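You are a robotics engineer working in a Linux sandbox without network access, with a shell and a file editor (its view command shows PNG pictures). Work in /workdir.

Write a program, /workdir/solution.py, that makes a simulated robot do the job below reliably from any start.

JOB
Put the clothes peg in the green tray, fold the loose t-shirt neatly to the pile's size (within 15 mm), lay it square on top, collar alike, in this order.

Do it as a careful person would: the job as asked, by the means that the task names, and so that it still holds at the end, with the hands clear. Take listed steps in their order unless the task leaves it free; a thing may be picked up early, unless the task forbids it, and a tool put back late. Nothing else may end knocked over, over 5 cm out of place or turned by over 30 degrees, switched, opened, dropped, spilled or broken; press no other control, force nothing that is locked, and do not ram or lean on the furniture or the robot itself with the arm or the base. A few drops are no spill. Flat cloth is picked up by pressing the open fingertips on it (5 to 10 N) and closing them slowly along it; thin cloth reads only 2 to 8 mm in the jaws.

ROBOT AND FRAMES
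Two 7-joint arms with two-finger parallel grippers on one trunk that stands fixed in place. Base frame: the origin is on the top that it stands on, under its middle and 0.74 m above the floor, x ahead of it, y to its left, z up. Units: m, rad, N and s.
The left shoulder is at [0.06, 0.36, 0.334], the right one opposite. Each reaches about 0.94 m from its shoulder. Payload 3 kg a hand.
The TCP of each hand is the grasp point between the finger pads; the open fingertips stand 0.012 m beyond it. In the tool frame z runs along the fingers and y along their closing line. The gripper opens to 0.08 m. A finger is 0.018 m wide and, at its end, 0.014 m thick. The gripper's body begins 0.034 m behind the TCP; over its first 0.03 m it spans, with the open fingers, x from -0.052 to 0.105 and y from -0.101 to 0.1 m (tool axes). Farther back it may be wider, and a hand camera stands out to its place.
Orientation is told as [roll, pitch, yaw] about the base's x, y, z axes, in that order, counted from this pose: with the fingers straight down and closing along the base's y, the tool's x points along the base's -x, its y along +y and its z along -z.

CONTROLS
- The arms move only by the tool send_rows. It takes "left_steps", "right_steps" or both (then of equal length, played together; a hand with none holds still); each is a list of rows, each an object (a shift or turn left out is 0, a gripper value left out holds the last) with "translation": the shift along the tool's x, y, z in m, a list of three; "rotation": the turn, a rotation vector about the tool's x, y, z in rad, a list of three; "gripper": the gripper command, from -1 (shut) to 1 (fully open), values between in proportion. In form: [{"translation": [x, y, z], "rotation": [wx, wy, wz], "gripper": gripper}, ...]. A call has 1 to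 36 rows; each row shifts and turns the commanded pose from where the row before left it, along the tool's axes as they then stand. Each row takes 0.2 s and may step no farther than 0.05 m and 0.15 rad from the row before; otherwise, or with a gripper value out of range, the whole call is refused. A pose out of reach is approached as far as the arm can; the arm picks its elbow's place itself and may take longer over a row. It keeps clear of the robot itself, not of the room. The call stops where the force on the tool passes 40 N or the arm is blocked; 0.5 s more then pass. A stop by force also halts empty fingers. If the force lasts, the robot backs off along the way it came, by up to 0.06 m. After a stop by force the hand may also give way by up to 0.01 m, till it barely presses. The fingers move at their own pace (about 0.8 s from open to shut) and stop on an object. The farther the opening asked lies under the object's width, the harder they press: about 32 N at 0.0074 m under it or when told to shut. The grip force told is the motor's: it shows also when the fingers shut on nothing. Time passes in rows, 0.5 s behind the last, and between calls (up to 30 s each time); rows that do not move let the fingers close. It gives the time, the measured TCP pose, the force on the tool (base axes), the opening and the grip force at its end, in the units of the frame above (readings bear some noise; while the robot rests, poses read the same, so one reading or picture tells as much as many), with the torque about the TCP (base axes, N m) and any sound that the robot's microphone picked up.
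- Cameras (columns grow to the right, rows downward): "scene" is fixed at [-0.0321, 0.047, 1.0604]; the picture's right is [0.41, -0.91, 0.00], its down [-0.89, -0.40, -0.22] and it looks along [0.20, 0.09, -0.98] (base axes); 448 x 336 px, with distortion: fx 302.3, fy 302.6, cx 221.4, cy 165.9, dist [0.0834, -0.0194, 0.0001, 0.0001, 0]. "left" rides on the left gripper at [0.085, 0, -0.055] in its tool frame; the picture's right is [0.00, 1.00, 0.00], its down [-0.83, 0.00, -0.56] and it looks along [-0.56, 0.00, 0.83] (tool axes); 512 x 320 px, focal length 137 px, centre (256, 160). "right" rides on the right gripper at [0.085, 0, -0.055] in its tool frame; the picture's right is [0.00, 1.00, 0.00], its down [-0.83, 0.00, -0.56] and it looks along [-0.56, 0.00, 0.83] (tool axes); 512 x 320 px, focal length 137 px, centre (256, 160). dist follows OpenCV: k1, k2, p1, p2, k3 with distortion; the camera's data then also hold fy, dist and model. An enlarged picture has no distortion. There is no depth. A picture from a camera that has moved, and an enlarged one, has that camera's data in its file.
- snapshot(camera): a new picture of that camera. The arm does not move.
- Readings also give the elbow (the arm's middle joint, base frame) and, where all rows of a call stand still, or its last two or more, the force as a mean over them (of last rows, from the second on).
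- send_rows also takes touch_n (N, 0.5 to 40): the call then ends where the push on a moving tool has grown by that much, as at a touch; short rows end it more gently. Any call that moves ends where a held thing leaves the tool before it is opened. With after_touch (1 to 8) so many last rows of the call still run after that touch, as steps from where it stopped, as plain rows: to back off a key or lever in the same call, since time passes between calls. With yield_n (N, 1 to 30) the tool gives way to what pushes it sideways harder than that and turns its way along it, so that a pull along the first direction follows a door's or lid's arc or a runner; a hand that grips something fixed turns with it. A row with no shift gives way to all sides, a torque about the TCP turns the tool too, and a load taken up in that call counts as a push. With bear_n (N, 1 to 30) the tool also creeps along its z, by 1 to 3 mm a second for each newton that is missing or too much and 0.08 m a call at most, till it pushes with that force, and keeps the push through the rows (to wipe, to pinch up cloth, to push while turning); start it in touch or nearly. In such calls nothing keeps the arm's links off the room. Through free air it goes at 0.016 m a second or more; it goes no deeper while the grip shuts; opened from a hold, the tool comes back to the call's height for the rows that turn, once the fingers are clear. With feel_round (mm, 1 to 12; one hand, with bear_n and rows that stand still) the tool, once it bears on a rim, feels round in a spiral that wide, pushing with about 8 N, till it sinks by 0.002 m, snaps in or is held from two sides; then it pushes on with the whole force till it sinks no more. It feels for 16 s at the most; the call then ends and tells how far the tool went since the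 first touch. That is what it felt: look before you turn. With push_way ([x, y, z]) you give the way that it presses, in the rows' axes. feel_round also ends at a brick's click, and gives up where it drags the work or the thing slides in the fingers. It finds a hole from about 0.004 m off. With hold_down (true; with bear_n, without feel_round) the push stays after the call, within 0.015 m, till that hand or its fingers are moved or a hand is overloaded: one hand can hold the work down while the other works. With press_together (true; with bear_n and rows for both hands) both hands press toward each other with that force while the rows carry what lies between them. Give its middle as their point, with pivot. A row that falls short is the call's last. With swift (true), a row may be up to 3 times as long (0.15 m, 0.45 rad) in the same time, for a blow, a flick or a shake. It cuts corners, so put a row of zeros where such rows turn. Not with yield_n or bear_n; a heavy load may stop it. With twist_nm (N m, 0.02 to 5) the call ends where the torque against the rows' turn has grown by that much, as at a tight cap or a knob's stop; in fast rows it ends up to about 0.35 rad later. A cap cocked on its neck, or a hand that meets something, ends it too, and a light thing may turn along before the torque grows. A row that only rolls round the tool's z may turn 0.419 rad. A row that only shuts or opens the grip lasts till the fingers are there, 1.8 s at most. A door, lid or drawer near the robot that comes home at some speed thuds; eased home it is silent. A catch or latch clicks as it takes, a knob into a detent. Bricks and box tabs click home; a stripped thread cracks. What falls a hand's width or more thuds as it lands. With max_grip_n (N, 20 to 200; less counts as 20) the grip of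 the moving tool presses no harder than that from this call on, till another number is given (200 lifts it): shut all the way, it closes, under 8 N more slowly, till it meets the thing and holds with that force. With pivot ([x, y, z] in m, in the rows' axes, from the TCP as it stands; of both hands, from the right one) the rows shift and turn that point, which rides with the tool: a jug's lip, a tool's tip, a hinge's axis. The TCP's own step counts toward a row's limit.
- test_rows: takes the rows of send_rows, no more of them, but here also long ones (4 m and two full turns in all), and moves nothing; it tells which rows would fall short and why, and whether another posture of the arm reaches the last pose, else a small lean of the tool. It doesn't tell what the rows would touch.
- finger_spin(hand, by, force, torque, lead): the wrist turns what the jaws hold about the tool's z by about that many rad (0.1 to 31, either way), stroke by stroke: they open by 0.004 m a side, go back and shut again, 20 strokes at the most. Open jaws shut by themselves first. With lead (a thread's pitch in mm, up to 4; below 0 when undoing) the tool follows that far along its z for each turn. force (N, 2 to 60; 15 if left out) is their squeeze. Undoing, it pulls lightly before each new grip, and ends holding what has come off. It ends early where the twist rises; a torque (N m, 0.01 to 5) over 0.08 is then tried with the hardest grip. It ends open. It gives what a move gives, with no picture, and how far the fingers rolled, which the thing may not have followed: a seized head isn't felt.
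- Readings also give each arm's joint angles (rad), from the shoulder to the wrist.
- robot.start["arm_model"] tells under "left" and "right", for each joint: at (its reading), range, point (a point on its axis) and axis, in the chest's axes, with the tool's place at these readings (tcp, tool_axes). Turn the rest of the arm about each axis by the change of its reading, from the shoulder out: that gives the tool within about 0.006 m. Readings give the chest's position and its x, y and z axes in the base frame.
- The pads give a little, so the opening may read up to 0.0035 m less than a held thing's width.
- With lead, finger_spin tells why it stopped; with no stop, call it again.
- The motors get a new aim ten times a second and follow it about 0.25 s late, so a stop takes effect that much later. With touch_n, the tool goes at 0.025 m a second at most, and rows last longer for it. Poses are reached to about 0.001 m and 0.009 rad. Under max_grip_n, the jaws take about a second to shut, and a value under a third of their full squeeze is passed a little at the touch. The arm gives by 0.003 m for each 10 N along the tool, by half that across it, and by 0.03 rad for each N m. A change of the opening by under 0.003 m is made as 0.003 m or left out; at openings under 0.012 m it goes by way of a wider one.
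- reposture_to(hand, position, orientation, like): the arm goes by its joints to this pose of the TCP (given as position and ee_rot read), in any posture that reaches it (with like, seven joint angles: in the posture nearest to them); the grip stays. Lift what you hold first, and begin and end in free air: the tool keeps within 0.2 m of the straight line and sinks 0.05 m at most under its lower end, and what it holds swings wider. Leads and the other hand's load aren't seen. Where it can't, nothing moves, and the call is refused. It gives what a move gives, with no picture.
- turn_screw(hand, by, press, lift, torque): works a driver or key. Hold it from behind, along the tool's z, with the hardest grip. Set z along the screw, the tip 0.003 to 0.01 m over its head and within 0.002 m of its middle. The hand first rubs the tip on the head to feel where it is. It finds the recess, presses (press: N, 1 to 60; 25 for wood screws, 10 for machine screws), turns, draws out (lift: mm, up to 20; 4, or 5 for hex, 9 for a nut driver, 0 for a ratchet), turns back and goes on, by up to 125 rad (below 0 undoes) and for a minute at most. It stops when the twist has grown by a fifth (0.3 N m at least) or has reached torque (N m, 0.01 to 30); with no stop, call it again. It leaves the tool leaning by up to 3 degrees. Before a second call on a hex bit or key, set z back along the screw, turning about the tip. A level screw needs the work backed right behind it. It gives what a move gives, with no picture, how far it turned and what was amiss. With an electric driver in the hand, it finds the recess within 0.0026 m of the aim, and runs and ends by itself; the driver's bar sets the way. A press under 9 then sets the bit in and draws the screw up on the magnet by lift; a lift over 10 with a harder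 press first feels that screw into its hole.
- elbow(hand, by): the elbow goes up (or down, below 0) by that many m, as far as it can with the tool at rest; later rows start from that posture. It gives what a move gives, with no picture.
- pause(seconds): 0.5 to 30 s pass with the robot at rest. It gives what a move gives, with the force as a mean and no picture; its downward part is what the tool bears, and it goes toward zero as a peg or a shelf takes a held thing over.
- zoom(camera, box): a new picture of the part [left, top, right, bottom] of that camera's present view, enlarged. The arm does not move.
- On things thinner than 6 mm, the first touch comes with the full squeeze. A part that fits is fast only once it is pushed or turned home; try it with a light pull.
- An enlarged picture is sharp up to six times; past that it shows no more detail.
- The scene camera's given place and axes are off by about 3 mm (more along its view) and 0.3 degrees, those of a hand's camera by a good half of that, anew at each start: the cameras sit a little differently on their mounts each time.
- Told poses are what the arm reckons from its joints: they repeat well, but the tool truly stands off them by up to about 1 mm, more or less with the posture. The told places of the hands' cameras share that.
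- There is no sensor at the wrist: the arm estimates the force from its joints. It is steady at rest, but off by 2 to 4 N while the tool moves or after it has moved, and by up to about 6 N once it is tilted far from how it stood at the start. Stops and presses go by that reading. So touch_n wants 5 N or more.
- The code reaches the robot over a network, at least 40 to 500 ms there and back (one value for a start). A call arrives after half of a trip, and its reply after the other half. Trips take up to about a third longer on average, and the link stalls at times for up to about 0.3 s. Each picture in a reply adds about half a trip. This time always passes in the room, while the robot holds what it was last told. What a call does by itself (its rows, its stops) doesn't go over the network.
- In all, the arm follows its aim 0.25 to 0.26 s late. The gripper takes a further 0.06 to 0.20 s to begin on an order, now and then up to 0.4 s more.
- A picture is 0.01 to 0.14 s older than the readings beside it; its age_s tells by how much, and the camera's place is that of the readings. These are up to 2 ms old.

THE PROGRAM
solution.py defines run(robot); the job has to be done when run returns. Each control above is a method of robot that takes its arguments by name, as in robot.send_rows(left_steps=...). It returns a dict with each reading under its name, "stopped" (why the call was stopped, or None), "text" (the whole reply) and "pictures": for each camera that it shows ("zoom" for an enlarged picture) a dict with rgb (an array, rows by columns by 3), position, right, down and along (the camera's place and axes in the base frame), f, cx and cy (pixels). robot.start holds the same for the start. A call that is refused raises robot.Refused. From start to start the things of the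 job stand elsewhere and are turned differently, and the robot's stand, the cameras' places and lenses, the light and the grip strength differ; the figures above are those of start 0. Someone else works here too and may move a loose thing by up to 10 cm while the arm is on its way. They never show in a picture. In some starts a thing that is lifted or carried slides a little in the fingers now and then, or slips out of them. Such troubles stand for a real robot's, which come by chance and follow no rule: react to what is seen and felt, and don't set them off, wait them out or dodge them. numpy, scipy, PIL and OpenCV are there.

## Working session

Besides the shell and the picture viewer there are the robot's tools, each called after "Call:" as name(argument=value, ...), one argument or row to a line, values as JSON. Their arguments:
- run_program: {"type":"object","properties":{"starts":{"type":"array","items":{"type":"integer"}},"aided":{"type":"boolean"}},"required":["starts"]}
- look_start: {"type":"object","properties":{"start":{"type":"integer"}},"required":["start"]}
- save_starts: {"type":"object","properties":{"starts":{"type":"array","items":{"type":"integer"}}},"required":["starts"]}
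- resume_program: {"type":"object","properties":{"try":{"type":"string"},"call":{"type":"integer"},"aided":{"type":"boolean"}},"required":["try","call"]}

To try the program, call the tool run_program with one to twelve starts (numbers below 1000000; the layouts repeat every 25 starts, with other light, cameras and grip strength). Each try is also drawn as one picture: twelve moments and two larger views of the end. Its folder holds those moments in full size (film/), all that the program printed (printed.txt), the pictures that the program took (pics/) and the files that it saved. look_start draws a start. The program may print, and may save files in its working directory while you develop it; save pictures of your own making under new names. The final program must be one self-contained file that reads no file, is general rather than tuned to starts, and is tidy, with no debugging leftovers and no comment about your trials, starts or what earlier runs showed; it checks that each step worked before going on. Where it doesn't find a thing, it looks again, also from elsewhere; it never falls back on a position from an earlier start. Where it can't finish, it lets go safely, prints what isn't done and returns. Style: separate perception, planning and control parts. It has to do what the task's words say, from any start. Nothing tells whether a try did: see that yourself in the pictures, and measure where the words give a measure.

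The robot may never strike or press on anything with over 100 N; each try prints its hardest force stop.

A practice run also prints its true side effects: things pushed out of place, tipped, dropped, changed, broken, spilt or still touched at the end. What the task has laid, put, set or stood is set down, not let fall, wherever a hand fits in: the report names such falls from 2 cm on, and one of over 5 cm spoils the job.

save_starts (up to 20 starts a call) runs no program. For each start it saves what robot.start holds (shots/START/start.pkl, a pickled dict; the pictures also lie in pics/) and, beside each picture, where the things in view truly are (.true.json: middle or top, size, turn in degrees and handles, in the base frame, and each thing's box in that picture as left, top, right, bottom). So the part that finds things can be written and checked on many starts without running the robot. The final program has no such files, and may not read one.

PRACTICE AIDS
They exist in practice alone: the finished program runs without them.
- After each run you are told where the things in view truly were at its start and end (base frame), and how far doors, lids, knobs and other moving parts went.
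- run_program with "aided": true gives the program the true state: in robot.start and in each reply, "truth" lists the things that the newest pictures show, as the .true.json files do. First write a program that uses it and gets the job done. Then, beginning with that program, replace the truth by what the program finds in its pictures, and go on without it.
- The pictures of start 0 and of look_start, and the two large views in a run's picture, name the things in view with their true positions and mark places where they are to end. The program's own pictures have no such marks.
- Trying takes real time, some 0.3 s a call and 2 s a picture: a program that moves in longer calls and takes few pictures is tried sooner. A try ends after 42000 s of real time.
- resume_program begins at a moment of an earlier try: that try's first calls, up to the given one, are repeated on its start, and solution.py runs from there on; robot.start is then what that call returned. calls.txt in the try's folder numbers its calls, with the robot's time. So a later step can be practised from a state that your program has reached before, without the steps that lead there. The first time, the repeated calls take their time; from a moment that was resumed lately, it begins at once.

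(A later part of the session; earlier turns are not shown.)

```bash
cd /workdir && wc -l src/*.py dev/hooks.py && cat src/10_geom.py src/20_see.py
```

```text
   95 src/10_geom.py
  228 src/20_see.py
  138 src/30_cloth.py
  288 src/40_arm.py
  425 src/50_plan.py
  198 src/60_control.py
  294 src/70_job.py
  109 dev/hooks.py
 1775 total
import collections
import heapq
import itertools
import math

import cv2
import numpy as np
from scipy import ndimage, optimize
from scipy.spatial.transform import Rotation

cv2.setNumThreads(1)

HANDS = ("left", "right")
OTHER = {"left": "right", "right": "left"}
SHOULDER = {"left": np.array([0.06, 0.36]), "right": np.array([0.06, -0.36])}
FINGERS_DOWN = np.diag([-1.0, 1.0, -1.0])
FULL_OPENING = 0.08


class Trouble(Exception):
    """A step did not work out; the message says which."""


class NoRoom(Trouble):
    """A step could not be planned; nothing was touched."""


# ================================================================ geometry

def unit(v):
    v = np.asarray(v, float)
    return v / np.maximum(np.linalg.norm(v, axis=-1, keepdims=True), 1e-9)


def heading(v):
    v = np.asarray(v)
    return np.arctan2(v[..., 1], v[..., 0])


def direction(angle):
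    return np.stack([np.cos(angle), np.sin(angle)], -1)


def left_of(v):
    return np.asarray(v)[..., ::-1] * [-1, 1]


def wrap(angle, period=2 * math.pi):
    return (angle + period / 2) % period - period / 2


def dist(a, b):
    return np.linalg.norm(np.asarray(a, float) - b, axis=-1)


def turn_2d(angle):
    c, s = math.cos(angle), math.sin(angle)
    return np.array([[c, -s], [s, c]])


def pose(xy, z, yaw, pitch=0.0, roll=0.0):
    """A hand's pose: x, y, z, roll, pitch, yaw."""
    return np.array([xy[0], xy[1], z, roll, pitch, yaw], float)


def raised(hand_pose, z):
    return np.r_[hand_pose[:2], z, hand_pose[3:]]


def tool_axes(angles):
    angles = np.asarray(angles, float)
    turns = Rotation.from_euler("xyz", angles.reshape(-1, 3)).as_matrix()
    return turns.reshape(angles.shape + (3,)) @ FINGERS_DOWN


class Box:
    """A rectangle on the table: centre, heading of its first axis, size along both axes, height."""

    def __init__(self, centre, angle, size, height=0.0):
        self.centre, self.angle = np.array(centre, float), float(angle)
        self.size, self.height = np.array(size, float), height

    def local(self, points):
        return (np.asarray(points) - self.centre) @ turn_2d(self.angle)

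    def world(self, points):
        return np.asarray(points) @ turn_2d(self.angle).T + self.centre

    def corners(self):
        return self.world(np.array([[1, 1], [-1, 1], [-1, -1], [1, -1]]) * self.size / 2)

    def gap(self, points):
        """Distance from the outline, below 0 inside."""
        over = np.abs(self.local(points)) - self.size / 2
        return np.linalg.norm(np.maximum(over, 0), axis=-1) + np.minimum(over.max(-1), 0)


# ================================================================ perception: pictures

CLOTH_WARMTH = 0.25
WORK_AREA = Box((0.25, 0.0), 0.0, (0.5, 0.7))


def project(picture, points):
    """Columns and rows at which points show in a picture, and whether they do."""
    ray = points - np.asarray(picture["position"])
    depth = np.maximum(ray @ picture["along"], 1e-6)
    x, y = ray @ picture["right"] / depth, ray @ picture["down"] / depth
    valid = np.ones(x.shape, bool)
    if picture.get("dist") is not None:
        k1, k2, p1, p2, k3 = picture["dist"]
        r2 = x * x + y * y
        valid, radial = r2 < 2, 1 + r2 * (k1 + r2 * (k2 + r2 * k3))
        x, y = x * radial + 2 * p1 * x * y + p2 * (r2 + 2 * x * x), y * radial + p1 * (r2 + 2 * y * y) + 2 * p2 * x * y
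    column, row = picture["cx"] + picture["f"] * x, picture["cy"] + picture.get("fy", picture["f"]) * y
    rows, columns = picture["rgb"].shape[:2]
    valid &= (column > 1) & (column < columns - 2) & (row > 1) & (row < rows - 2)
    return np.where(valid, column, -9).astype("f4"), np.where(valid, row, -9).astype("f4"), valid


def window(picture, spot, radius):
    """The part of a picture that shows a round area of the table, as left, top, right and bottom; or None."""
    rim = spot + radius * direction(np.linspace(0, 2 * math.pi, 60))[:, None] * np.linspace(0, 1, 12)[:, None]
    columns, rows, valid = project(picture, np.insert(rim, 2, 0.0, axis=-1))
    if valid.sum() < 100:
        return None
    return [int(columns[valid].min()), int(rows[valid].min()), int(columns[valid].max()) + 1, int(rows[valid].max()) + 1]


def disc(radius):
    return cv2.getStructuringElement(cv2.MORPH_ELLIPSE, (2 * round(radius) + 1,) * 2)


class TopView:
    """A picture redrawn as seen from straight above, true to scale at one height, with the table's colour as white."""

    def __init__(self, picture, area, z=0.0, step=0.002):
        self.area, self.step = area, step
        self.local = np.stack(np.meshgrid(*[np.arange(-s / 2, s / 2, step) for s in area.size], indexing="ij"), -1)
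        self.points = area.world(self.local)
        columns, rows, self.seen = project(picture, np.insert(self.points, 2, z, axis=-1))
        rgb = cv2.remap(np.asarray(picture["rgb"], "f4"), columns, rows, cv2.INTER_LINEAR) + 4
        pale = self.seen & (rgb.min(-1) > 0.55 * rgb.max(-1)) & (rgb.max(-1) > 70)
        near = pale & (WORK_AREA.gap(self.points) < 0.1)
        sample = near if near.sum() > 200 else pale
        self.tint = rgb / (np.median(rgb[sample], 0) if sample.any() else 180)
        red, green, blue = np.moveaxis(self.tint, -1, 0)
        self.brightness = self.tint.mean(-1)
        self.warmth = np.where(self.seen, (red - blue) / (red + blue), 0)
        self.greenness = np.where(self.seen, (green - np.maximum(red, blue)) / (green + red), 0)

    def opened(self, mask, radius):
        return cv2.morphologyEx(mask.astype("u1"), cv2.MORPH_OPEN, disc(radius / self.step)) > 0

    def closed(self, mask, radius):
        return cv2.morphologyEx(mask.astype("u1"), cv2.MORPH_CLOSE, disc(radius / self.step)) > 0

    def grown(self, mask, radius):
        return cv2.dilate(mask.astype("u1"), disc(radius / self.step)) > 0

    def blobs(self, mask, least_area):
        """The connected parts of a mask with their holes filled, the largest first."""
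        labels, count = ndimage.label(ndimage.binary_fill_holes(mask))
        areas = np.bincount(labels.ravel(), minlength=count + 1) * self.step ** 2
        return [labels == i for i in np.argsort(-areas) if i and areas[i] >= least_area]

    def outline(self, mask):
        contours = cv2.findContours(mask.astype("u1"), cv2.RETR_EXTERNAL, cv2.CHAIN_APPROX_NONE)[0]
        columns, rows = max(contours, key=len)[:, 0].T
        return self.points[rows, columns]


def box_around(points, angle=None, height=0.0):
    """The smallest box round points, with the long side first unless the heading of its first axis is given."""
    if angle is None:
        _, size, degrees = cv2.minAreaRect(np.asarray(points, "f4"))
        angle = math.radians(degrees + (90 if size[1] > size[0] else 0))
    local = points @ turn_2d(angle)
    low, high = local.min(0), local.max(0)
    return Box(turn_2d(angle) @ (low + high) / 2, angle, high - low, height)


def long_axis(points):
    return float(heading(np.linalg.eigh(np.cov(points.T))[1][:, 1]))


# ================================================================ perception: the table and the things on it

PEG_SIZE, PEG_HEIGHT, TRAY_HEIGHT, PILE_HEIGHT, UNKNOWN_HEIGHT = (0.074, 0.011), 0.017, 0.028, 0.042, 0.15


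class Survey:
    """Many pictures laid over each other on the plane of the table."""

    def __init__(self, pictures):
        self.views = [TopView(picture, Box((0.3, 0.0), 0.0, (1.9, 2.3)), 0.0, 0.005) for picture in pictures]
        self.grid, self.points = self.views[0], self.views[0].points
        for view, picture in zip(self.views, pictures):
            view.seen &= dist(view.points, picture["position"][:2]) < 2.4 * picture["position"][2]
        self.count = sum(view.seen.astype(int) for view in self.views)

    def share(self, test):
        """For each point, the share of the pictures showing it in which it passes a test."""
        return sum((test(view) & view.seen).astype(int) for view in self.views) / np.maximum(self.count, 1)

    def table(self):
        """The box whose sides lie on long, straight steps from bright to dark. It holds the robot's feet."""
        slope = 0
        for view in self.views:
            level = ndimage.gaussian_filter(np.log(view.brightness), 1.0)
            steps = np.stack(np.gradient(level), -1) * ~view.grown(~view.seen, 0.025)[..., None]
            slope = slope + steps / np.maximum(np.linalg.norm(steps, axis=-1, keepdims=True), 0.03)
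        slope = slope / np.sqrt(np.maximum(self.count, 1))[..., None]
        strong = np.linalg.norm(slope, axis=-1) > 0.3
        points, slope, feet = self.points[strong], slope[strong], np.array([POST_FOOT, *SHOULDER.values()])

        def edge(angle, keep=True, beyond=0.04):
            out = direction(angle)
            inwards = np.clip(-slope @ out, 0, None) * (np.abs(slope @ left_of(out)) < 0.4 * np.abs(slope @ out)) * keep
            votes, at = np.histogram(points @ out, np.arange((feet @ out).max() + beyond, 1.6, 0.002), weights=inwards)
            votes = ndimage.gaussian_filter1d(votes, 2.0)
            return votes.max(), at[votes.argmax()] + 0.001

        angles, within = np.radians(np.arange(0, 90, 0.5)), [True] * 4
        for _ in range(3):
            around = lambda angle: [edge(angle + i * math.pi / 2, within[i - 1] & within[i - 3]) for i in range(4)]
            angle = max(angles, key=lambda angle: sum(votes for votes, _ in around(angle)))
            reach = np.array([at for _, at in around(angle)])
            within = [points @ direction(angle + i * math.pi / 2) < reach[i] for i in range(4)]
            angles = angle + np.radians(np.linspace(-0.6, 0.6, 9))
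        return Box(turn_2d(angle) @ (reach[:2] - reach[2:]) / 2, angle, reach[:2] + reach[2:])

    def tray_spot(self, table):
        green = (self.share(lambda view: view.greenness > 0.1) > 0.5) & (table.gap(self.points) < 0)
        blobs = self.grid.blobs(self.grid.opened(green, 0.02), 0.004)
        return self.points[blobs[0]].mean(0) if blobs else None

    def cloth_spots(self, table):
        """The middles of the two broadest patches of cloth."""
        cloth = (self.share(lambda view: view.warmth > CLOTH_WARMTH) >= 0.5) & (table.gap(self.points) < 0.02)
        depth = ndimage.distance_transform_edt(ndimage.binary_fill_holes(cloth)) * self.grid.step
        spots = []
        while len(spots) < 2 and depth.max() > 0.04:
            spots.append(self.points[np.unravel_index(depth.argmax(), depth.shape)])
            depth[dist(self.points, spots[-1]) < 0.15] = 0
        return spots

    def other_things(self, table, known):
        """Boxes round whatever else stands on the table, told by marks that show there from every side."""
        def marked(view):
            detail = np.abs(view.tint - ndimage.gaussian_filter(view.tint, (2, 2, 0))).max(-1)
            return view.closed((detail > 0.1) & (table.gap(view.points) < -0.015), 0.035)

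        things = (self.share(marked) > 0.7) & (self.count > 1)
        for centre, radius in [(POST_FOOT, 0.2), *[(base, 0.2) for base in SHOULDER.values()], *known]:
            things &= dist(self.points, centre) > radius
        boxes = [box_around(self.points[blob], table.angle, UNKNOWN_HEIGHT)
                 for blob in self.grid.blobs(self.grid.opened(things, 0.015), 0.004)]
        return [Box(box.centre, box.angle, box.size + 0.03, box.height) for box in boxes]


def around(spot, size, angle=0.0):
    return Box(spot, angle, (size, size))


def nearest_blob(view, blobs, spot):
    return min(blobs, key=lambda blob: dist(view.points[blob].mean(0), spot), default=None)


def find_tray(picture, spot):
    view = TopView(picture, around(spot, 0.4), TRAY_HEIGHT)
    blob = nearest_blob(view, view.blobs(view.opened(view.closed(view.greenness > 0.06, 0.008), 0.006), 0.007), spot)
    if blob is None or (view.grown(blob, 0.004) & ~view.seen).any():
        return None
    return box_around(view.points[blob], height=TRAY_HEIGHT)


def find_pile(picture, spot, height=PILE_HEIGHT):
    """The box round a folded shirt, its first axis toward the collar, and the share of the box that the shirt fills."""
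    view = TopView(picture, around(spot, 0.5), height - PILE_HEIGHT / 2, 0.001)
    cloth = ndimage.binary_fill_holes(view.warmth > CLOTH_WARMTH)
    depth = ndimage.distance_transform_edt(cloth) * view.step
    core = nearest_blob(view, view.blobs(depth > 0.055, 1e-4), spot)
    if core is None:
        return None, 0.0
    blob = cloth & (ndimage.distance_transform_edt(~core) * view.step < 0.09)
    blob = view.blobs(view.opened(blob, 0.008), 0)[0]
    if (view.grown(blob, 0.003) & ~view.seen).any():
        return None, 0.0
    points = view.points[blob]
    box = box_around(points, height=height)
    for _ in range(2):
        along, across = box.local(view.outline(blob)).T
        sides = [(np.abs(along) < 0.35 * box.size[0]) & (sign * across > 0) for sign in (1, -1)]
        slope = np.mean([np.polyfit(along[side], across[side], 1)[0] for side in sides])
        box = box_around(points, box.angle + slope, height)
    along = box.local(points)[:, 0]
    if along[np.abs(along) > box.size[0] / 2 - 0.02].mean() > 0:
        box.angle = wrap(box.angle + math.pi)
    return box, len(points) * view.step ** 2 / box.size.prod()


def find_peg(picture, area, allowed, z=0.0):
    """The peg as a tan bar in an area, among the points allowed; None if there is no such bar."""
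    view = TopView(picture, area, z + 0.8 * PEG_HEIGHT)
    cloth = view.grown(sum(view.blobs(view.warmth > CLOTH_WARMTH + 0.13, 0.002), ~view.seen), 0.006)
    tan = np.clip(view.warmth, 0, 0.25) * (view.brightness > 0.3) * (view.greenness < 0.03)
    free, offsets = (~cloth).astype("f4"), np.stack(np.mgrid[-25:26, -25:26], -1) * view.step
    mean = lambda kernel: (cv2.filter2D(tan.astype("f4") * free, -1, kernel.astype("f4"))
                           / np.maximum(cv2.filter2D(free, -1, kernel.astype("f4")), 0.6 * kernel.sum()))
    angles, scores = np.radians(np.arange(0, 180, 7.5)), []
    for angle in angles:
        along, across = np.moveaxis(offsets @ turn_2d(angle), -1, 0)
        inside = [mean((np.abs(across) < 0.004) & (np.abs(along - at) < 0.015)) for at in (-0.015, 0.015)]
        beside = [mean((np.abs(across - at) < 0.004) & (np.abs(along) < 0.03)) for at in (-0.017, 0.017)]
        scores.append(np.minimum(*inside) - np.maximum(*beside))
    scores = np.array(scores) * (view.seen & ~cloth & allowed(view.points))
    turn, *at = np.unravel_index(scores.argmax(), scores.shape)
    if scores.max() < 0.11:
        return None
    rough = Box(view.points[tuple(at)], area.angle + angles[turn], (PEG_SIZE[0] + 0.03, PEG_SIZE[1] + 0.012))
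    points = view.points[(rough.gap(view.points) < 0) & ~cloth & (tan > tan[tuple(at)] - 0.5 * scores.max())]
    return Box(points.mean(0), long_axis(points), PEG_SIZE, PEG_HEIGHT) if len(points) > 40 else None
```

```bash
cd /workdir && cat src/30_cloth.py src/40_arm.py
```

```text
# ================================================================ perception: the loose shirt

BODY_WIDTH, SHIRT_LENGTH = 0.318, 0.43
Corner = collections.namedtuple("Corner", "point inward angle")


def hidden_by(box, view, picture, z):
    """The part of a top view at height z that a box covers in the picture."""
    eye = np.asarray(picture["position"])
    corners = np.vstack([eye[:2] + (box.corners() - eye[:2]) * (eye[2] - z) / (eye[2] - h) for h in (0, box.height)])
    cells = (view.area.local(corners) + view.area.size / 2) / view.step
    mask = np.zeros(view.seen.shape, "u1")
    return cv2.fillConvexPoly(mask, cv2.convexHull(cells[:, ::-1].round().astype("i4")), 1) > 0


def find_cloth(picture, spot, room, z=0.004):
    """The largest patch of cloth on the table that is not the pile, or None."""
    view = TopView(picture, around(spot, 0.96), z)
    hidden = view.grown(hidden_by(room.pile, view, picture, z) | hidden_by(room.tray, view, picture, z), 0.008)
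    plain = (view.warmth > CLOTH_WARMTH) & ~hidden & (room.table.gap(view.points) < 0.012)
    blobs = view.blobs(view.opened(view.closed(plain, 0.004), 0.003), 0.004)
    return Cloth(view, blobs[0], plain) if blobs else None


class Cloth:
    """The outline of a patch of cloth, running anticlockwise, and what can be told from it."""

    def __init__(self, view, mask, plain):
        self.area, self.step = view.area, view.step
        self.outline = ndimage.gaussian_filter1d(view.outline(mask), 1.0, axis=0, mode="wrap")
        self.centre, self.size = view.points[mask].mean(0), mask.sum() * view.step ** 2
        if (left_of(self.outline - self.centre) * np.roll(self.outline - self.centre, -1, 0)).sum() < 0:
            self.outline = self.outline[::-1]
        self.whole = not (view.grown(mask, 0.006) & ~view.seen).any()
        self.shows_print = (view.opened(mask & ~plain, 0.004).sum() * view.step ** 2) > 3e-4
        self.depths = (ndimage.distance_transform_edt(mask) - ndimage.distance_transform_edt(~mask)).astype("f4") * view.step

    def depth(self, points):
        """How far points lie inside the outline; below 0 outside."""
        cells = (self.area.local(points) + self.area.size / 2) / self.step
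        return ndimage.map_coordinates(self.depths, cells.reshape(-1, 2).T, order=1, mode="nearest").reshape(cells.shape[:-1])

    def farthest(self, way):
        return self.outline[np.argmax(self.outline @ way)]

    def corners(self, widest=2.45):
        span = round(0.03 / self.step)
        before, after = (np.roll(self.outline, shift, 0) - self.outline for shift in (span, -span))
        angles = (heading(before) - heading(after)) % (2 * math.pi)
        sharpest = (angles == ndimage.minimum_filter1d(angles, span + 1, mode="wrap")) & (angles < widest)
        return [Corner(self.outline[i], direction(heading(after[i]) + angles[i] / 2), angles[i]) for i in np.flatnonzero(sharpest)]

    def hem(self):
        """The two corners between which a straight edge of the body's width runs, with straight sides; or None."""
        slants, lengths = np.linspace(-0.35, 0.35, 15), np.linspace(0.02, 0.17, 10)
        found = []
        for a, b in itertools.permutations([corner.point for corner in self.corners()], 2):
            if not 0.75 < dist(a, b) / BODY_WIDTH < 1.1:
                continue
            sides = direction(heading(b - a) + math.pi / 2 + slants)[:, None] * lengths[:, None]
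            misfits = [np.abs(self.depth(end + sides)).mean(-1) + 0.006 * np.abs(slants) for end in (a, b)]
            inner = self.depth((a + b) / 2 + 0.09 * unit(left_of(b - a)))
            misfit = (np.abs(self.depth(np.linspace(a, b, 20))).mean() + sum(m.min() for m in misfits) / 2
                      + 0.01 * abs(slants[misfits[0].argmin()] - slants[misfits[1].argmin()])
                      + 0.1 * abs(dist(a, b) - BODY_WIDTH))
            if inner > 0.05 and misfit < 0.025:
                found.append((misfit, a, b))
        return min(found, key=lambda option: option[0])[1:] if found else None


class Shape:
    """A patch of cloth measured along an axis that runs from the hem toward the collar; across is to its left."""

    def __init__(self, cloth, origin, angle):
        self.cloth, self.frame = cloth, Box(origin, angle, (0, 0))
        self.along, self.across = self.frame.local(cloth.outline).T

    def at(self, along, across):
        return self.frame.world([along, across])

    def edge(self, side, low, high):
        """Where one long edge lies across the axis, at even steps between two places along it."""
        near = np.abs(self.along - np.linspace(low, high, 9)[:, None]) < 0.004
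        return side * np.where(near, side * self.across, 0).max(1)

    def end(self, side, low, high):
        """Where one end lies along the axis, at even steps between two places across it."""
        near = np.abs(self.across - np.linspace(low, high, 9)[:, None]) < 0.004
        return side * np.where(near, side * self.along, -1).max(1)

    def neck(self, side=1):
        """The middle between the two tips of the collar at one end, along and across."""
        tips = [np.argmax(np.where(np.abs(self.across - 0.055 * sign) < 0.04,
                                   side * self.along + 0.2 * sign * self.across, -1)) for sign in (1, -1)]
        return self.along[tips].mean(), self.across[tips].mean()

    def centred(self, low, high):
        """The same cloth, measured along the middle between its long edges and from its near end on."""
        middle = (self.edge(1, low, high) + self.edge(-1, low, high)) / 2
        slope, offset = np.polyfit(np.linspace(low, high, 9), middle, 1)
        turned = Shape(self.cloth, self.at(0, offset), self.frame.angle + math.atan(slope))
        return Shape(self.cloth, turned.at(np.median(turned.end(-1, -0.07, 0.07)), 0), turned.frame.angle)


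def spread_shape(cloth, hem):
    shape = Shape(cloth, (hem[0] + hem[1]) / 2, heading(hem[1] - hem[0]) + math.pi / 2).centred(0.03, 0.21)
    along, across = shape.neck()
    return Shape(cloth, shape.frame.centre, shape.frame.angle + np.clip(across / max(along, 0.2), -0.05, 0.05))


def lies_flat(shape, tolerance):
    """Whether the body shows its full width and length, straight, with the shoulders out."""
    length, off_middle = shape.neck()
    sides = [np.abs(side * shape.edge(side, 0.03, 0.2) - BODY_WIDTH / 2).mean() for side in (1, -1)]
    shoulders = [side * shape.edge(side, 0.27, 0.34).mean() for side in (1, -1)]
    return (abs(length - SHIRT_LENGTH) < 1.5 * tolerance and abs(off_middle) < tolerance and max(sides) < tolerance
            and min(shoulders) > BODY_WIDTH / 2 - tolerance)


def tail_corner(cloth, drawn):
    """The last tip of cloth that has been drawn out in a direction."""
    tip = cloth.farthest(-drawn)
    corners = [corner for corner in cloth.corners(2.3) if (corner.point - tip) @ drawn < 0.025]
    return min(corners, key=lambda corner: corner.angle * 0.02 + corner.point @ drawn, default=Corner(tip, drawn, math.pi))


def sleeve_tips(cloth, held):
    """For a shirt that was laid down by two points across its body: the deepest corner and the held one far from it."""
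    corners = cloth.corners(2.7)
    down = unit(left_of(held[1] - held[0]))
    down = down * np.sign((cloth.centre - held[0]) @ down)
    anchor = max(held, key=lambda point: dist(point, cloth.farthest(down)))
    way = down + 0.8 * unit(sum(held) - 2 * anchor)
    near = min(corners, key=lambda corner: dist(corner.point, anchor) + 0.01 * corner.angle)
    deep = [corner for corner in corners if (corner.point - anchor) @ down > 0.12] or corners
    return near, max(deep, key=lambda corner: corner.point @ way - 0.02 * corner.angle)


# ================================================================ planning: arms

HAND_BALLS = np.array([(0.0, 0.0, -0.075, 0.055), (0.0, 0.065, -0.07, 0.042), (0.0, -0.065, -0.07, 0.042),
                       (0.08, 0.0, -0.065, 0.032), (0.0, 0.0, -0.14, 0.055), (0.0, 0.0, -0.22, 0.06)])
BALL_RADII = np.r_[0.07, 0.06, 0.075, 0.065, 0.065, 0.065, 0.07, HAND_BALLS[:, 3]]
HAND_UNDERSIDE = np.array([(0.02, 0.1, -0.036), (-0.02, 0.1, -0.036), (0.02, -0.1, -0.036), (-0.02, -0.1, -0.036),
                           (-0.052, 0.0, -0.036), (0.105, 0.02, -0.038), (0.105, -0.02, -0.038)])
POST_FOOT, POST_POLE, POST_RADIUS, BASE_RADIUS = np.array([0.0, 0.0]), np.array([-0.05, 0.0]), 0.045, 0.085
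COMFORT = 0.03

PINCHING = (0.0, 0.5, 0.2)
SETTING_DOWN = (0.25, 0.5, 0.35)
LOW = (0.45, 0.7, 0.5)
LEANING = (0.35, 0.7, 0.4)
ALOFT = (0.8, 0.9, 0.7)
RIGID = (0.0, 0.0, 0.0)


class Arm:
    """Kinematics of one arm, for many postures at once, and the least-motion rule by which it follows rows."""

    def __init__(self, hand, model, chest):
        self.sense = -1 if hand == "left" else 1
        self.shoulder = SHOULDER[hand]
        self.zero = np.array(model["at"])
        self.limits = np.array(model["range"])
        self.points = np.array(model["point"]) + chest
        self.axes = unit(model["axis"])
        self.skew = np.cross(np.eye(3), self.axes[:, None])
        self.tcp = np.array(model["tcp"]) + chest
        self.tool = np.array(model["tool_axes"]).T

    def forward(self, joints):
        """Points on the joints' axes, these axes, the TCP and the tool's axes."""
        change = (joints - self.zero)[..., None, None]
        steps = np.eye(3) + np.sin(change) * self.skew + (1 - np.cos(change)) * (self.skew @ self.skew)
        turn, shift, points, axes = np.eye(3), np.zeros(joints.shape[:-1] + (3,)), [], []
        for i in range(7):
            points.append(turn @ self.points[i] + shift)
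            turn = turn @ steps[..., i, :, :]
            axes.append(turn @ self.axes[i])
            shift = points[i] - turn @ self.points[i]
        return np.stack(points, -2), np.stack(axes, -2), turn @ self.tcp + shift, turn @ self.tool

    def follow(self, joints, position, goal_axes, rounds=2):
        for _ in range(rounds):
            points, axes, tcp, tool = self.forward(joints)
            jacobian = np.concatenate([np.cross(axes, tcp[..., None, :] - points), axes], -1)
            error = np.concatenate([position - tcp, np.cross(tool, goal_axes, axis=-2).sum(-1) / 2], -1)
            step = np.linalg.solve(jacobian.swapaxes(-1, -2) @ jacobian + 1e-4 * np.eye(6), error[..., None])
            step = (jacobian @ step)[..., 0]
            joints = joints + step / np.maximum(np.abs(step).max(-1, keepdims=True) / 0.4, 1)
        return joints

    def posture(self, poses):
        """Joint angles for these poses with the elbow up."""
        bearing = heading(poses[..., :2] - self.shoulder)
        joints = np.zeros(poses.shape[:-1] + (7,)) + [0, 0, 0, 2.1, 0, 1.04, 0]
        joints[..., 0], joints[..., 6] = self.sense * bearing, self.sense * (bearing - poses[..., 5])
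        return self.follow(joints, poses[..., :3], tool_axes(poses[..., 3:]), rounds=7)

    def pose_at(self, joints):
        _, _, tcp, tool = self.forward(joints)
        angles = Rotation.from_matrix(tool @ FINGERS_DOWN).as_euler("xyz")
        return np.r_[tcp, angles[:2], self.yaw_of(joints, angles[2])]

    def yaw_of(self, joints, yaw):
        """The yaw counted through as the wrist's joints have turned."""
        rough = self.sense * (joints[0] + joints[2] - joints[6] - joints[4] * math.cos(joints[5]))
        return rough + wrap(yaw - rough)

    def shape(self, joints):
        """Centres of the balls that stand in for links and hand, points under the hand's body, and the TCP."""
        p, _, tcp, tool = self.forward(joints)
        upper, elbow, wrist = p[..., 2, :], p[..., 3, :], p[..., 4, :]
        links = [0.4 * p[..., 1, :] + 0.6 * upper, upper] + [elbow + s * (wrist - elbow) for s in np.linspace(0, 1, 5)]
        on_tool = lambda local: tcp[..., None, :] + local @ tool.swapaxes(-1, -2)
        return np.concatenate([np.stack(links, -2), on_tool(HAND_BALLS[:, :3])], -2), on_tool(HAND_UNDERSIDE), tcp


def tip_rise(pitch):
    """How much higher a leaning hand has to be for its fingertips to stand as low as an upright one's."""
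    return 0.009 * abs(math.sin(pitch)) - 0.012 * (1 - math.cos(pitch))


def cut(waypoints, counts):
    """Divides each leg of waypoints (..., n, 6) into that many equal steps; the first waypoint stays."""
    at = np.r_[0, np.concatenate([i + np.arange(1, n + 1) / n for i, n in enumerate(counts)] or [[]])]
    weights = np.maximum(1 - np.abs(at[:, None] - np.arange(waypoints.shape[-2])), 0)
    return weights @ waypoints


def steps_needed(paths, step, turn):
    legs = np.abs(np.diff(np.stack(list(paths)), axis=1))
    need = np.maximum(np.linalg.norm(legs[..., :3], axis=-1) / step, np.linalg.norm(legs[..., 3:], axis=-1) / turn)
    return np.maximum(np.ceil(need.max(0) - 0.01), 1).astype(int)


class ArmPlanner:
    """Chooses how the hands lean and turn along given paths so that the arms stay clear of everything."""

    def __init__(self, arms, room):
        self.arms, self.room = arms, room
        self.random = np.random.default_rng(0)

    def room_spare(self, hand, joints, balls, underside):
        """Room to spare (m) between one arm and the things around it, one figure per kind of thing."""
        limits, flat, z = self.arms[hand].limits, balls[..., :2], balls[..., 2]
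        column = lambda centre, top: np.hypot(dist(flat, centre), np.maximum(z - top, 0)) - BALL_RADII
        spare = [self.room.wall_gap(flat) - BALL_RADII - 0.02,
                 column(POST_FOOT, 0.1) - POST_RADIUS + 0.005,
                 column(POST_POLE, 2.0) - POST_RADIUS,
                 column(SHOULDER[OTHER[hand]], 0.38) - BASE_RADIUS - 0.02,
                 column(SHOULDER[hand], 0.34)[..., 6:] - BASE_RADIUS,
                 z[..., :7] - BALL_RADII[:7] - 0.05,
                 2 * (underside[..., 2] - 0.018),
                 0.2 * (np.minimum(joints - limits[:, 0], limits[:, 1] - joints) - 0.04)]
        for thing in self.room.things():
            spare.append(np.maximum(thing.gap(underside[..., :2]) - 0.02, 4 * (underside[..., 2] - thing.height - 0.004)))
            if thing.height > 0.08:
                spare.append(np.hypot(np.maximum(thing.gap(flat), 0), np.maximum(z - thing.height, 0)) - BALL_RADII - 0.02)
        return np.stack([s.min(-1) for s in spare], -1)

    def spare(self, joints, goals=None):
        """Room to spare for postures of both arms; a TCP short of its goal counts as lack of room."""
        balls, parts = {}, []
        for hand in joints:
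            balls[hand], underside, tcp = self.arms[hand].shape(joints[hand])
            if goals is None or hand in goals:
                parts.append(self.room_spare(hand, joints[hand], balls[hand], underside))
            if goals and hand in goals:
                short = dist(tcp, goals[hand])[..., None]
                parts.append(np.maximum(2 * COMFORT - 15 * short, 0.008 - 2 * short))
        if len(balls) == 2:
            a, b = balls.values()
            squares = (a * a).sum(-1)[..., None] + (b * b).sum(-1)[..., None, :] - 2 * a @ b.swapaxes(-1, -2)
            gaps = np.sqrt(np.maximum(squares, 0)) - BALL_RADII[:, None] - BALL_RADII
            parts.append(gaps.min((-1, -2))[..., None] - 0.03)
        shape = np.broadcast_shapes(*[p.shape[:-1] for p in parts])
        return np.concatenate([np.broadcast_to(p, shape + p.shape[-1:]) for p in parts], -1)

    def rehearse(self, joints, tracks):
        """Room to spare along tracks (tries, steps, 6). An arm without joints starts with its elbow up."""
        trails = {hand: q for hand, q in joints.items() if hand not in tracks}
        for hand, track in tracks.items():
            arm, axes, trail = self.arms[hand], tool_axes(track[..., 3:]), []
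            q = np.tile(joints[hand], (len(track), 1)) if hand in joints else arm.posture(track[:, 0])
            for i in range(track.shape[1]):
                q = arm.follow(q, track[:, i, :3], axes[:, i])
                trail.append(q)
            trails[hand] = np.stack(trail, 1)
        return self.spare(trails, {hand: track[..., :3] for hand, track in tracks.items()})

    def route(self, joints, paths, slack, twist=0.0, either_way=True):
        """Bends the waypoints' angles within slack, and turns each hand by up to twist over its whole path.

        With either_way, a hand without joints may also be half a turn round.
        Returns the waypoints and the least room to spare along them."""
        paths = {hand: np.array(path, float) for hand, path in paths.items()}
        slack, counts = np.array([*slack, (0, 0, twist)], float), steps_needed(paths.values(), 0.07, 0.35)
        options = []
        for hand, path in paths.items():
            turned = path[:, 5] - heading(path[:, :2] - SHOULDER[hand])
            middle = round((0.78 * self.arms[hand].sense - turned.mean()) / math.pi - 0.5)
            options.append([0] if hand in joints else [m for m in (middle, middle + 1) if either_way or m % 2 == 0])
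        turns = np.array(list(itertools.product(*options)))
        bends, weights = np.zeros(turns.shape + slack.shape), np.r_[np.ones(len(slack) - 1), 0.4 * len(slack)][:, None]
        for generation in itertools.count():
            tries = {hand: np.tile(path, (len(turns), 1, 1)) for hand, path in paths.items()}
            for i, hand in enumerate(paths):
                tries[hand][..., 3:] += bends[:, i, :-1] * slack[:-1] + bends[:, i, -1:] * slack[-1]
                tries[hand][..., 5] += math.pi * turns[:, i, None]
            spare = self.rehearse(joints, {hand: cut(t, counts) for hand, t in tries.items()})
            lack = np.maximum(1 - spare / COMFORT, 0) ** 2 + 4 * np.maximum(0.2 - spare / COMFORT, 0) ** 2
            cost = lack.max(1).sum(-1) + lack.mean(1).sum(-1) + 0.6 * (weights * bends ** 2).sum((1, 3)).mean(-1)
            order = np.argsort(cost)[:12]
            least = float(spare[order[0]].min())
            hopeless = least < -0.1 + 0.004 * generation and generation >= 4
            if cost[order[0]] < 0.15 or not slack.any() or hopeless or generation >= (8 if least > 0.008 else 18):
                return {hand: t[order[0]] for hand, t in tries.items()}, least
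            parents = order[(self.random.random((72, len(paths))) ** 2 * len(order)).astype(int)]
            columns = np.arange(len(paths))
            noise = self.random.normal(size=(72, len(paths)) + slack.shape)
            noise[:, :, :-1] = ndimage.gaussian_filter1d(noise[:, :, :-1], 0.8, axis=2) + 0.5 * self.random.normal(
                size=noise[:, :, :1].shape)
            spread = 0.7 * 0.86 ** generation * self.random.random((72, len(paths), 1, 3))
            turns = np.concatenate([turns[order], turns[parents, columns]])
            bends = np.concatenate([bends[order], np.clip(0.97 * bends[parents, columns] + spread * noise, -1, 1)])

    def choose(self, moves, staying=None, enough=0.008, most=12):
        """The first of the moves that has enough room, or else the one with most.

        Returns it with its waypoints and the postures of the arms that have no part in it."""
        best = (-0.012, None)
        for move in itertools.islice(moves, most):
            paths, slack = move.with_hover()
            idle = staying or {hand: self.park(hand, paths[OTHER[hand]][1, :2]) for hand in HANDS if hand not in paths}
            route, spare = self.route(idle, paths, slack, move.twist, move.either_way)
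            if spare > best[0]:
                best = (spare, (move, route, idle))
            if spare > enough:
                break
        if best[1] is None:
            raise NoRoom("there is no room for the arms to make a move")
        return best[1]

    def standing_spare(self, hand, poses):
        """Room to spare for one arm alone at each of many poses, with the wrist wound the better way."""
        poses = np.array(poses, float)
        bearing = heading(poses[..., :2] - SHOULDER[hand]) + 0.78 * self.arms[hand].sense
        poses[..., 5] = bearing + wrap(poses[..., 5] - bearing)
        return self.spare({hand: self.arms[hand].posture(poses)}, {hand: poses[..., :3]}).min(-1)

    def swing_spare(self, joints, hand, goal):
        """Least room to spare while one arm goes to a posture by its joints, leaving out tight ends."""
        trail = joints[hand] + np.linspace(0, 1, 21)[:, None] * (goal - joints[hand])
        tcp = self.arms[hand].forward(trail)[2]
        spare = self.spare({**joints, hand: trail}, {hand: tcp})
        sag = tcp[:, 2].min() - min(tcp[0, 2], tcp[-1, 2], 0.13) + 0.04
        return min(float((spare - np.minimum(spare[[0, -1]].min(0) - 0.004, 0)).min()), sag)

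    def park(self, hand, spot):
        """A posture that keeps the arm clear of the room and away from a spot on the table."""
        bearings = np.linspace(-2.2, 2.2, 23)
        poses = np.array([pose(SHOULDER[hand] + r * direction(b), 0.3, b) for b in bearings for r in (0.42, 0.52)])
        postures = self.arms[hand].posture(poses)
        spare = self.spare({hand: postures}, {hand: poses[:, :3]}).min(-1)
        outwards = -self.arms[hand].sense * wrap(poses[:, 5] - heading(spot - SHOULDER[hand]))
        return postures[np.argmax(40 * np.minimum(spare, COMFORT) - np.abs(outwards - 1.45))]

    def viewpoint(self, spot, height, hands, staying):
        """A hand and a posture in which its camera looks down on a spot, from as near that height as can be."""
        options = np.array(list(itertools.product(np.linspace(-1.5, 1.5, 7), (0.0, 0.06, 0.12), (0.0, 0.06, 0.12, 0.2, -0.06))))
        best = []
        for hand in hands:
            bearing = heading(spot - SHOULDER[hand])
            poses = np.array([pose(spot + 0.04 * direction(bearing + turn) - back * direction(bearing), height - lower,
                                   bearing + turn, pitch=0.25) for turn, lower, back in options])
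            postures = self.arms[hand].posture(poses)
            spare = self.spare({**staying, hand: postures}, {hand: poses[:, :3]}).min(-1)
            cost = np.abs(options) @ [0.02, 1.5, 1.0] - 30 * np.minimum(spare, COMFORT)
            best.append((cost.min(), hand, postures[cost.argmin()]))
        return min(best, key=lambda option: option[0])[1:]

    def detours(self, hand, posture):
        """Postures higher than this one and swung away from the other arm."""
        arm = self.arms[hand]
        at = arm.pose_at(posture)
        bearing, reach = heading(at[:2] - arm.shoulder), np.clip(dist(at[:2], arm.shoulder), 0.4, 0.6)
        poses = np.array([pose(arm.shoulder + reach * direction(bearing - arm.sense * swing), 0.3,
                               bearing - arm.sense * swing + 0.7 * (at[5] - bearing)) for swing in (0.0, 0.5, 1.0)])
        postures = arm.posture(poses)
        return list(postures[self.spare({hand: postures}, {hand: poses[:, :3]}).min(-1) > 0])

    def transit(self, joints, goals, barred):
        """The shortest series of one-arm swings (hand, posture) to the goals; an arm without a goal stays."""
        stops = {hand: [joints[hand]] for hand in HANDS}
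        for hand, goal in goals.items():
            if np.abs(goal - joints[hand]).max() > 0.03:
                stops[hand].append(goal)
        end = tuple(len(stops[hand]) - 1 for hand in HANDS)
        for hand in goals:
            stops[hand] += [detour for stop in stops[hand] for detour in self.detours(hand, stop)]
        postures = lambda state: {hand: stops[hand][i] for hand, i in zip(HANDS, state)}
        queue, reached = [(0.0, (0, 0), ())], set()
        while queue:
            cost, state, moves = heapq.heappop(queue)
            if state in reached:
                continue
            if moves:
                before, hand = moves[-1]
                goal = postures(state)[hand]
                if any(hand == h and np.abs(np.r_[before_q - np.r_[tuple(postures(before).values())], q - goal]).max() < 0.1
                       for h, before_q, q in barred) or self.swing_spare(postures(before), hand, goal) < 0:
                    continue
            reached.add(state)
            if state == end:
                states = [before for before, _ in moves[1:]] + [state]
                return [(hand, postures(after)[hand]) for (_, hand), after in zip(moves, states)]
            for side, hand in enumerate(HANDS):
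                for i, stop in enumerate(stops[hand]):
                    after = (i, state[1]) if side == 0 else (state[0], i)
                    if after not in reached:
                        length = 1 + 0.2 * np.abs(stop - stops[hand][state[side]]).max()
                        heapq.heappush(queue, (cost + length, after, moves + ((state, hand),)))
        raise NoRoom("the arms found no free way")
```

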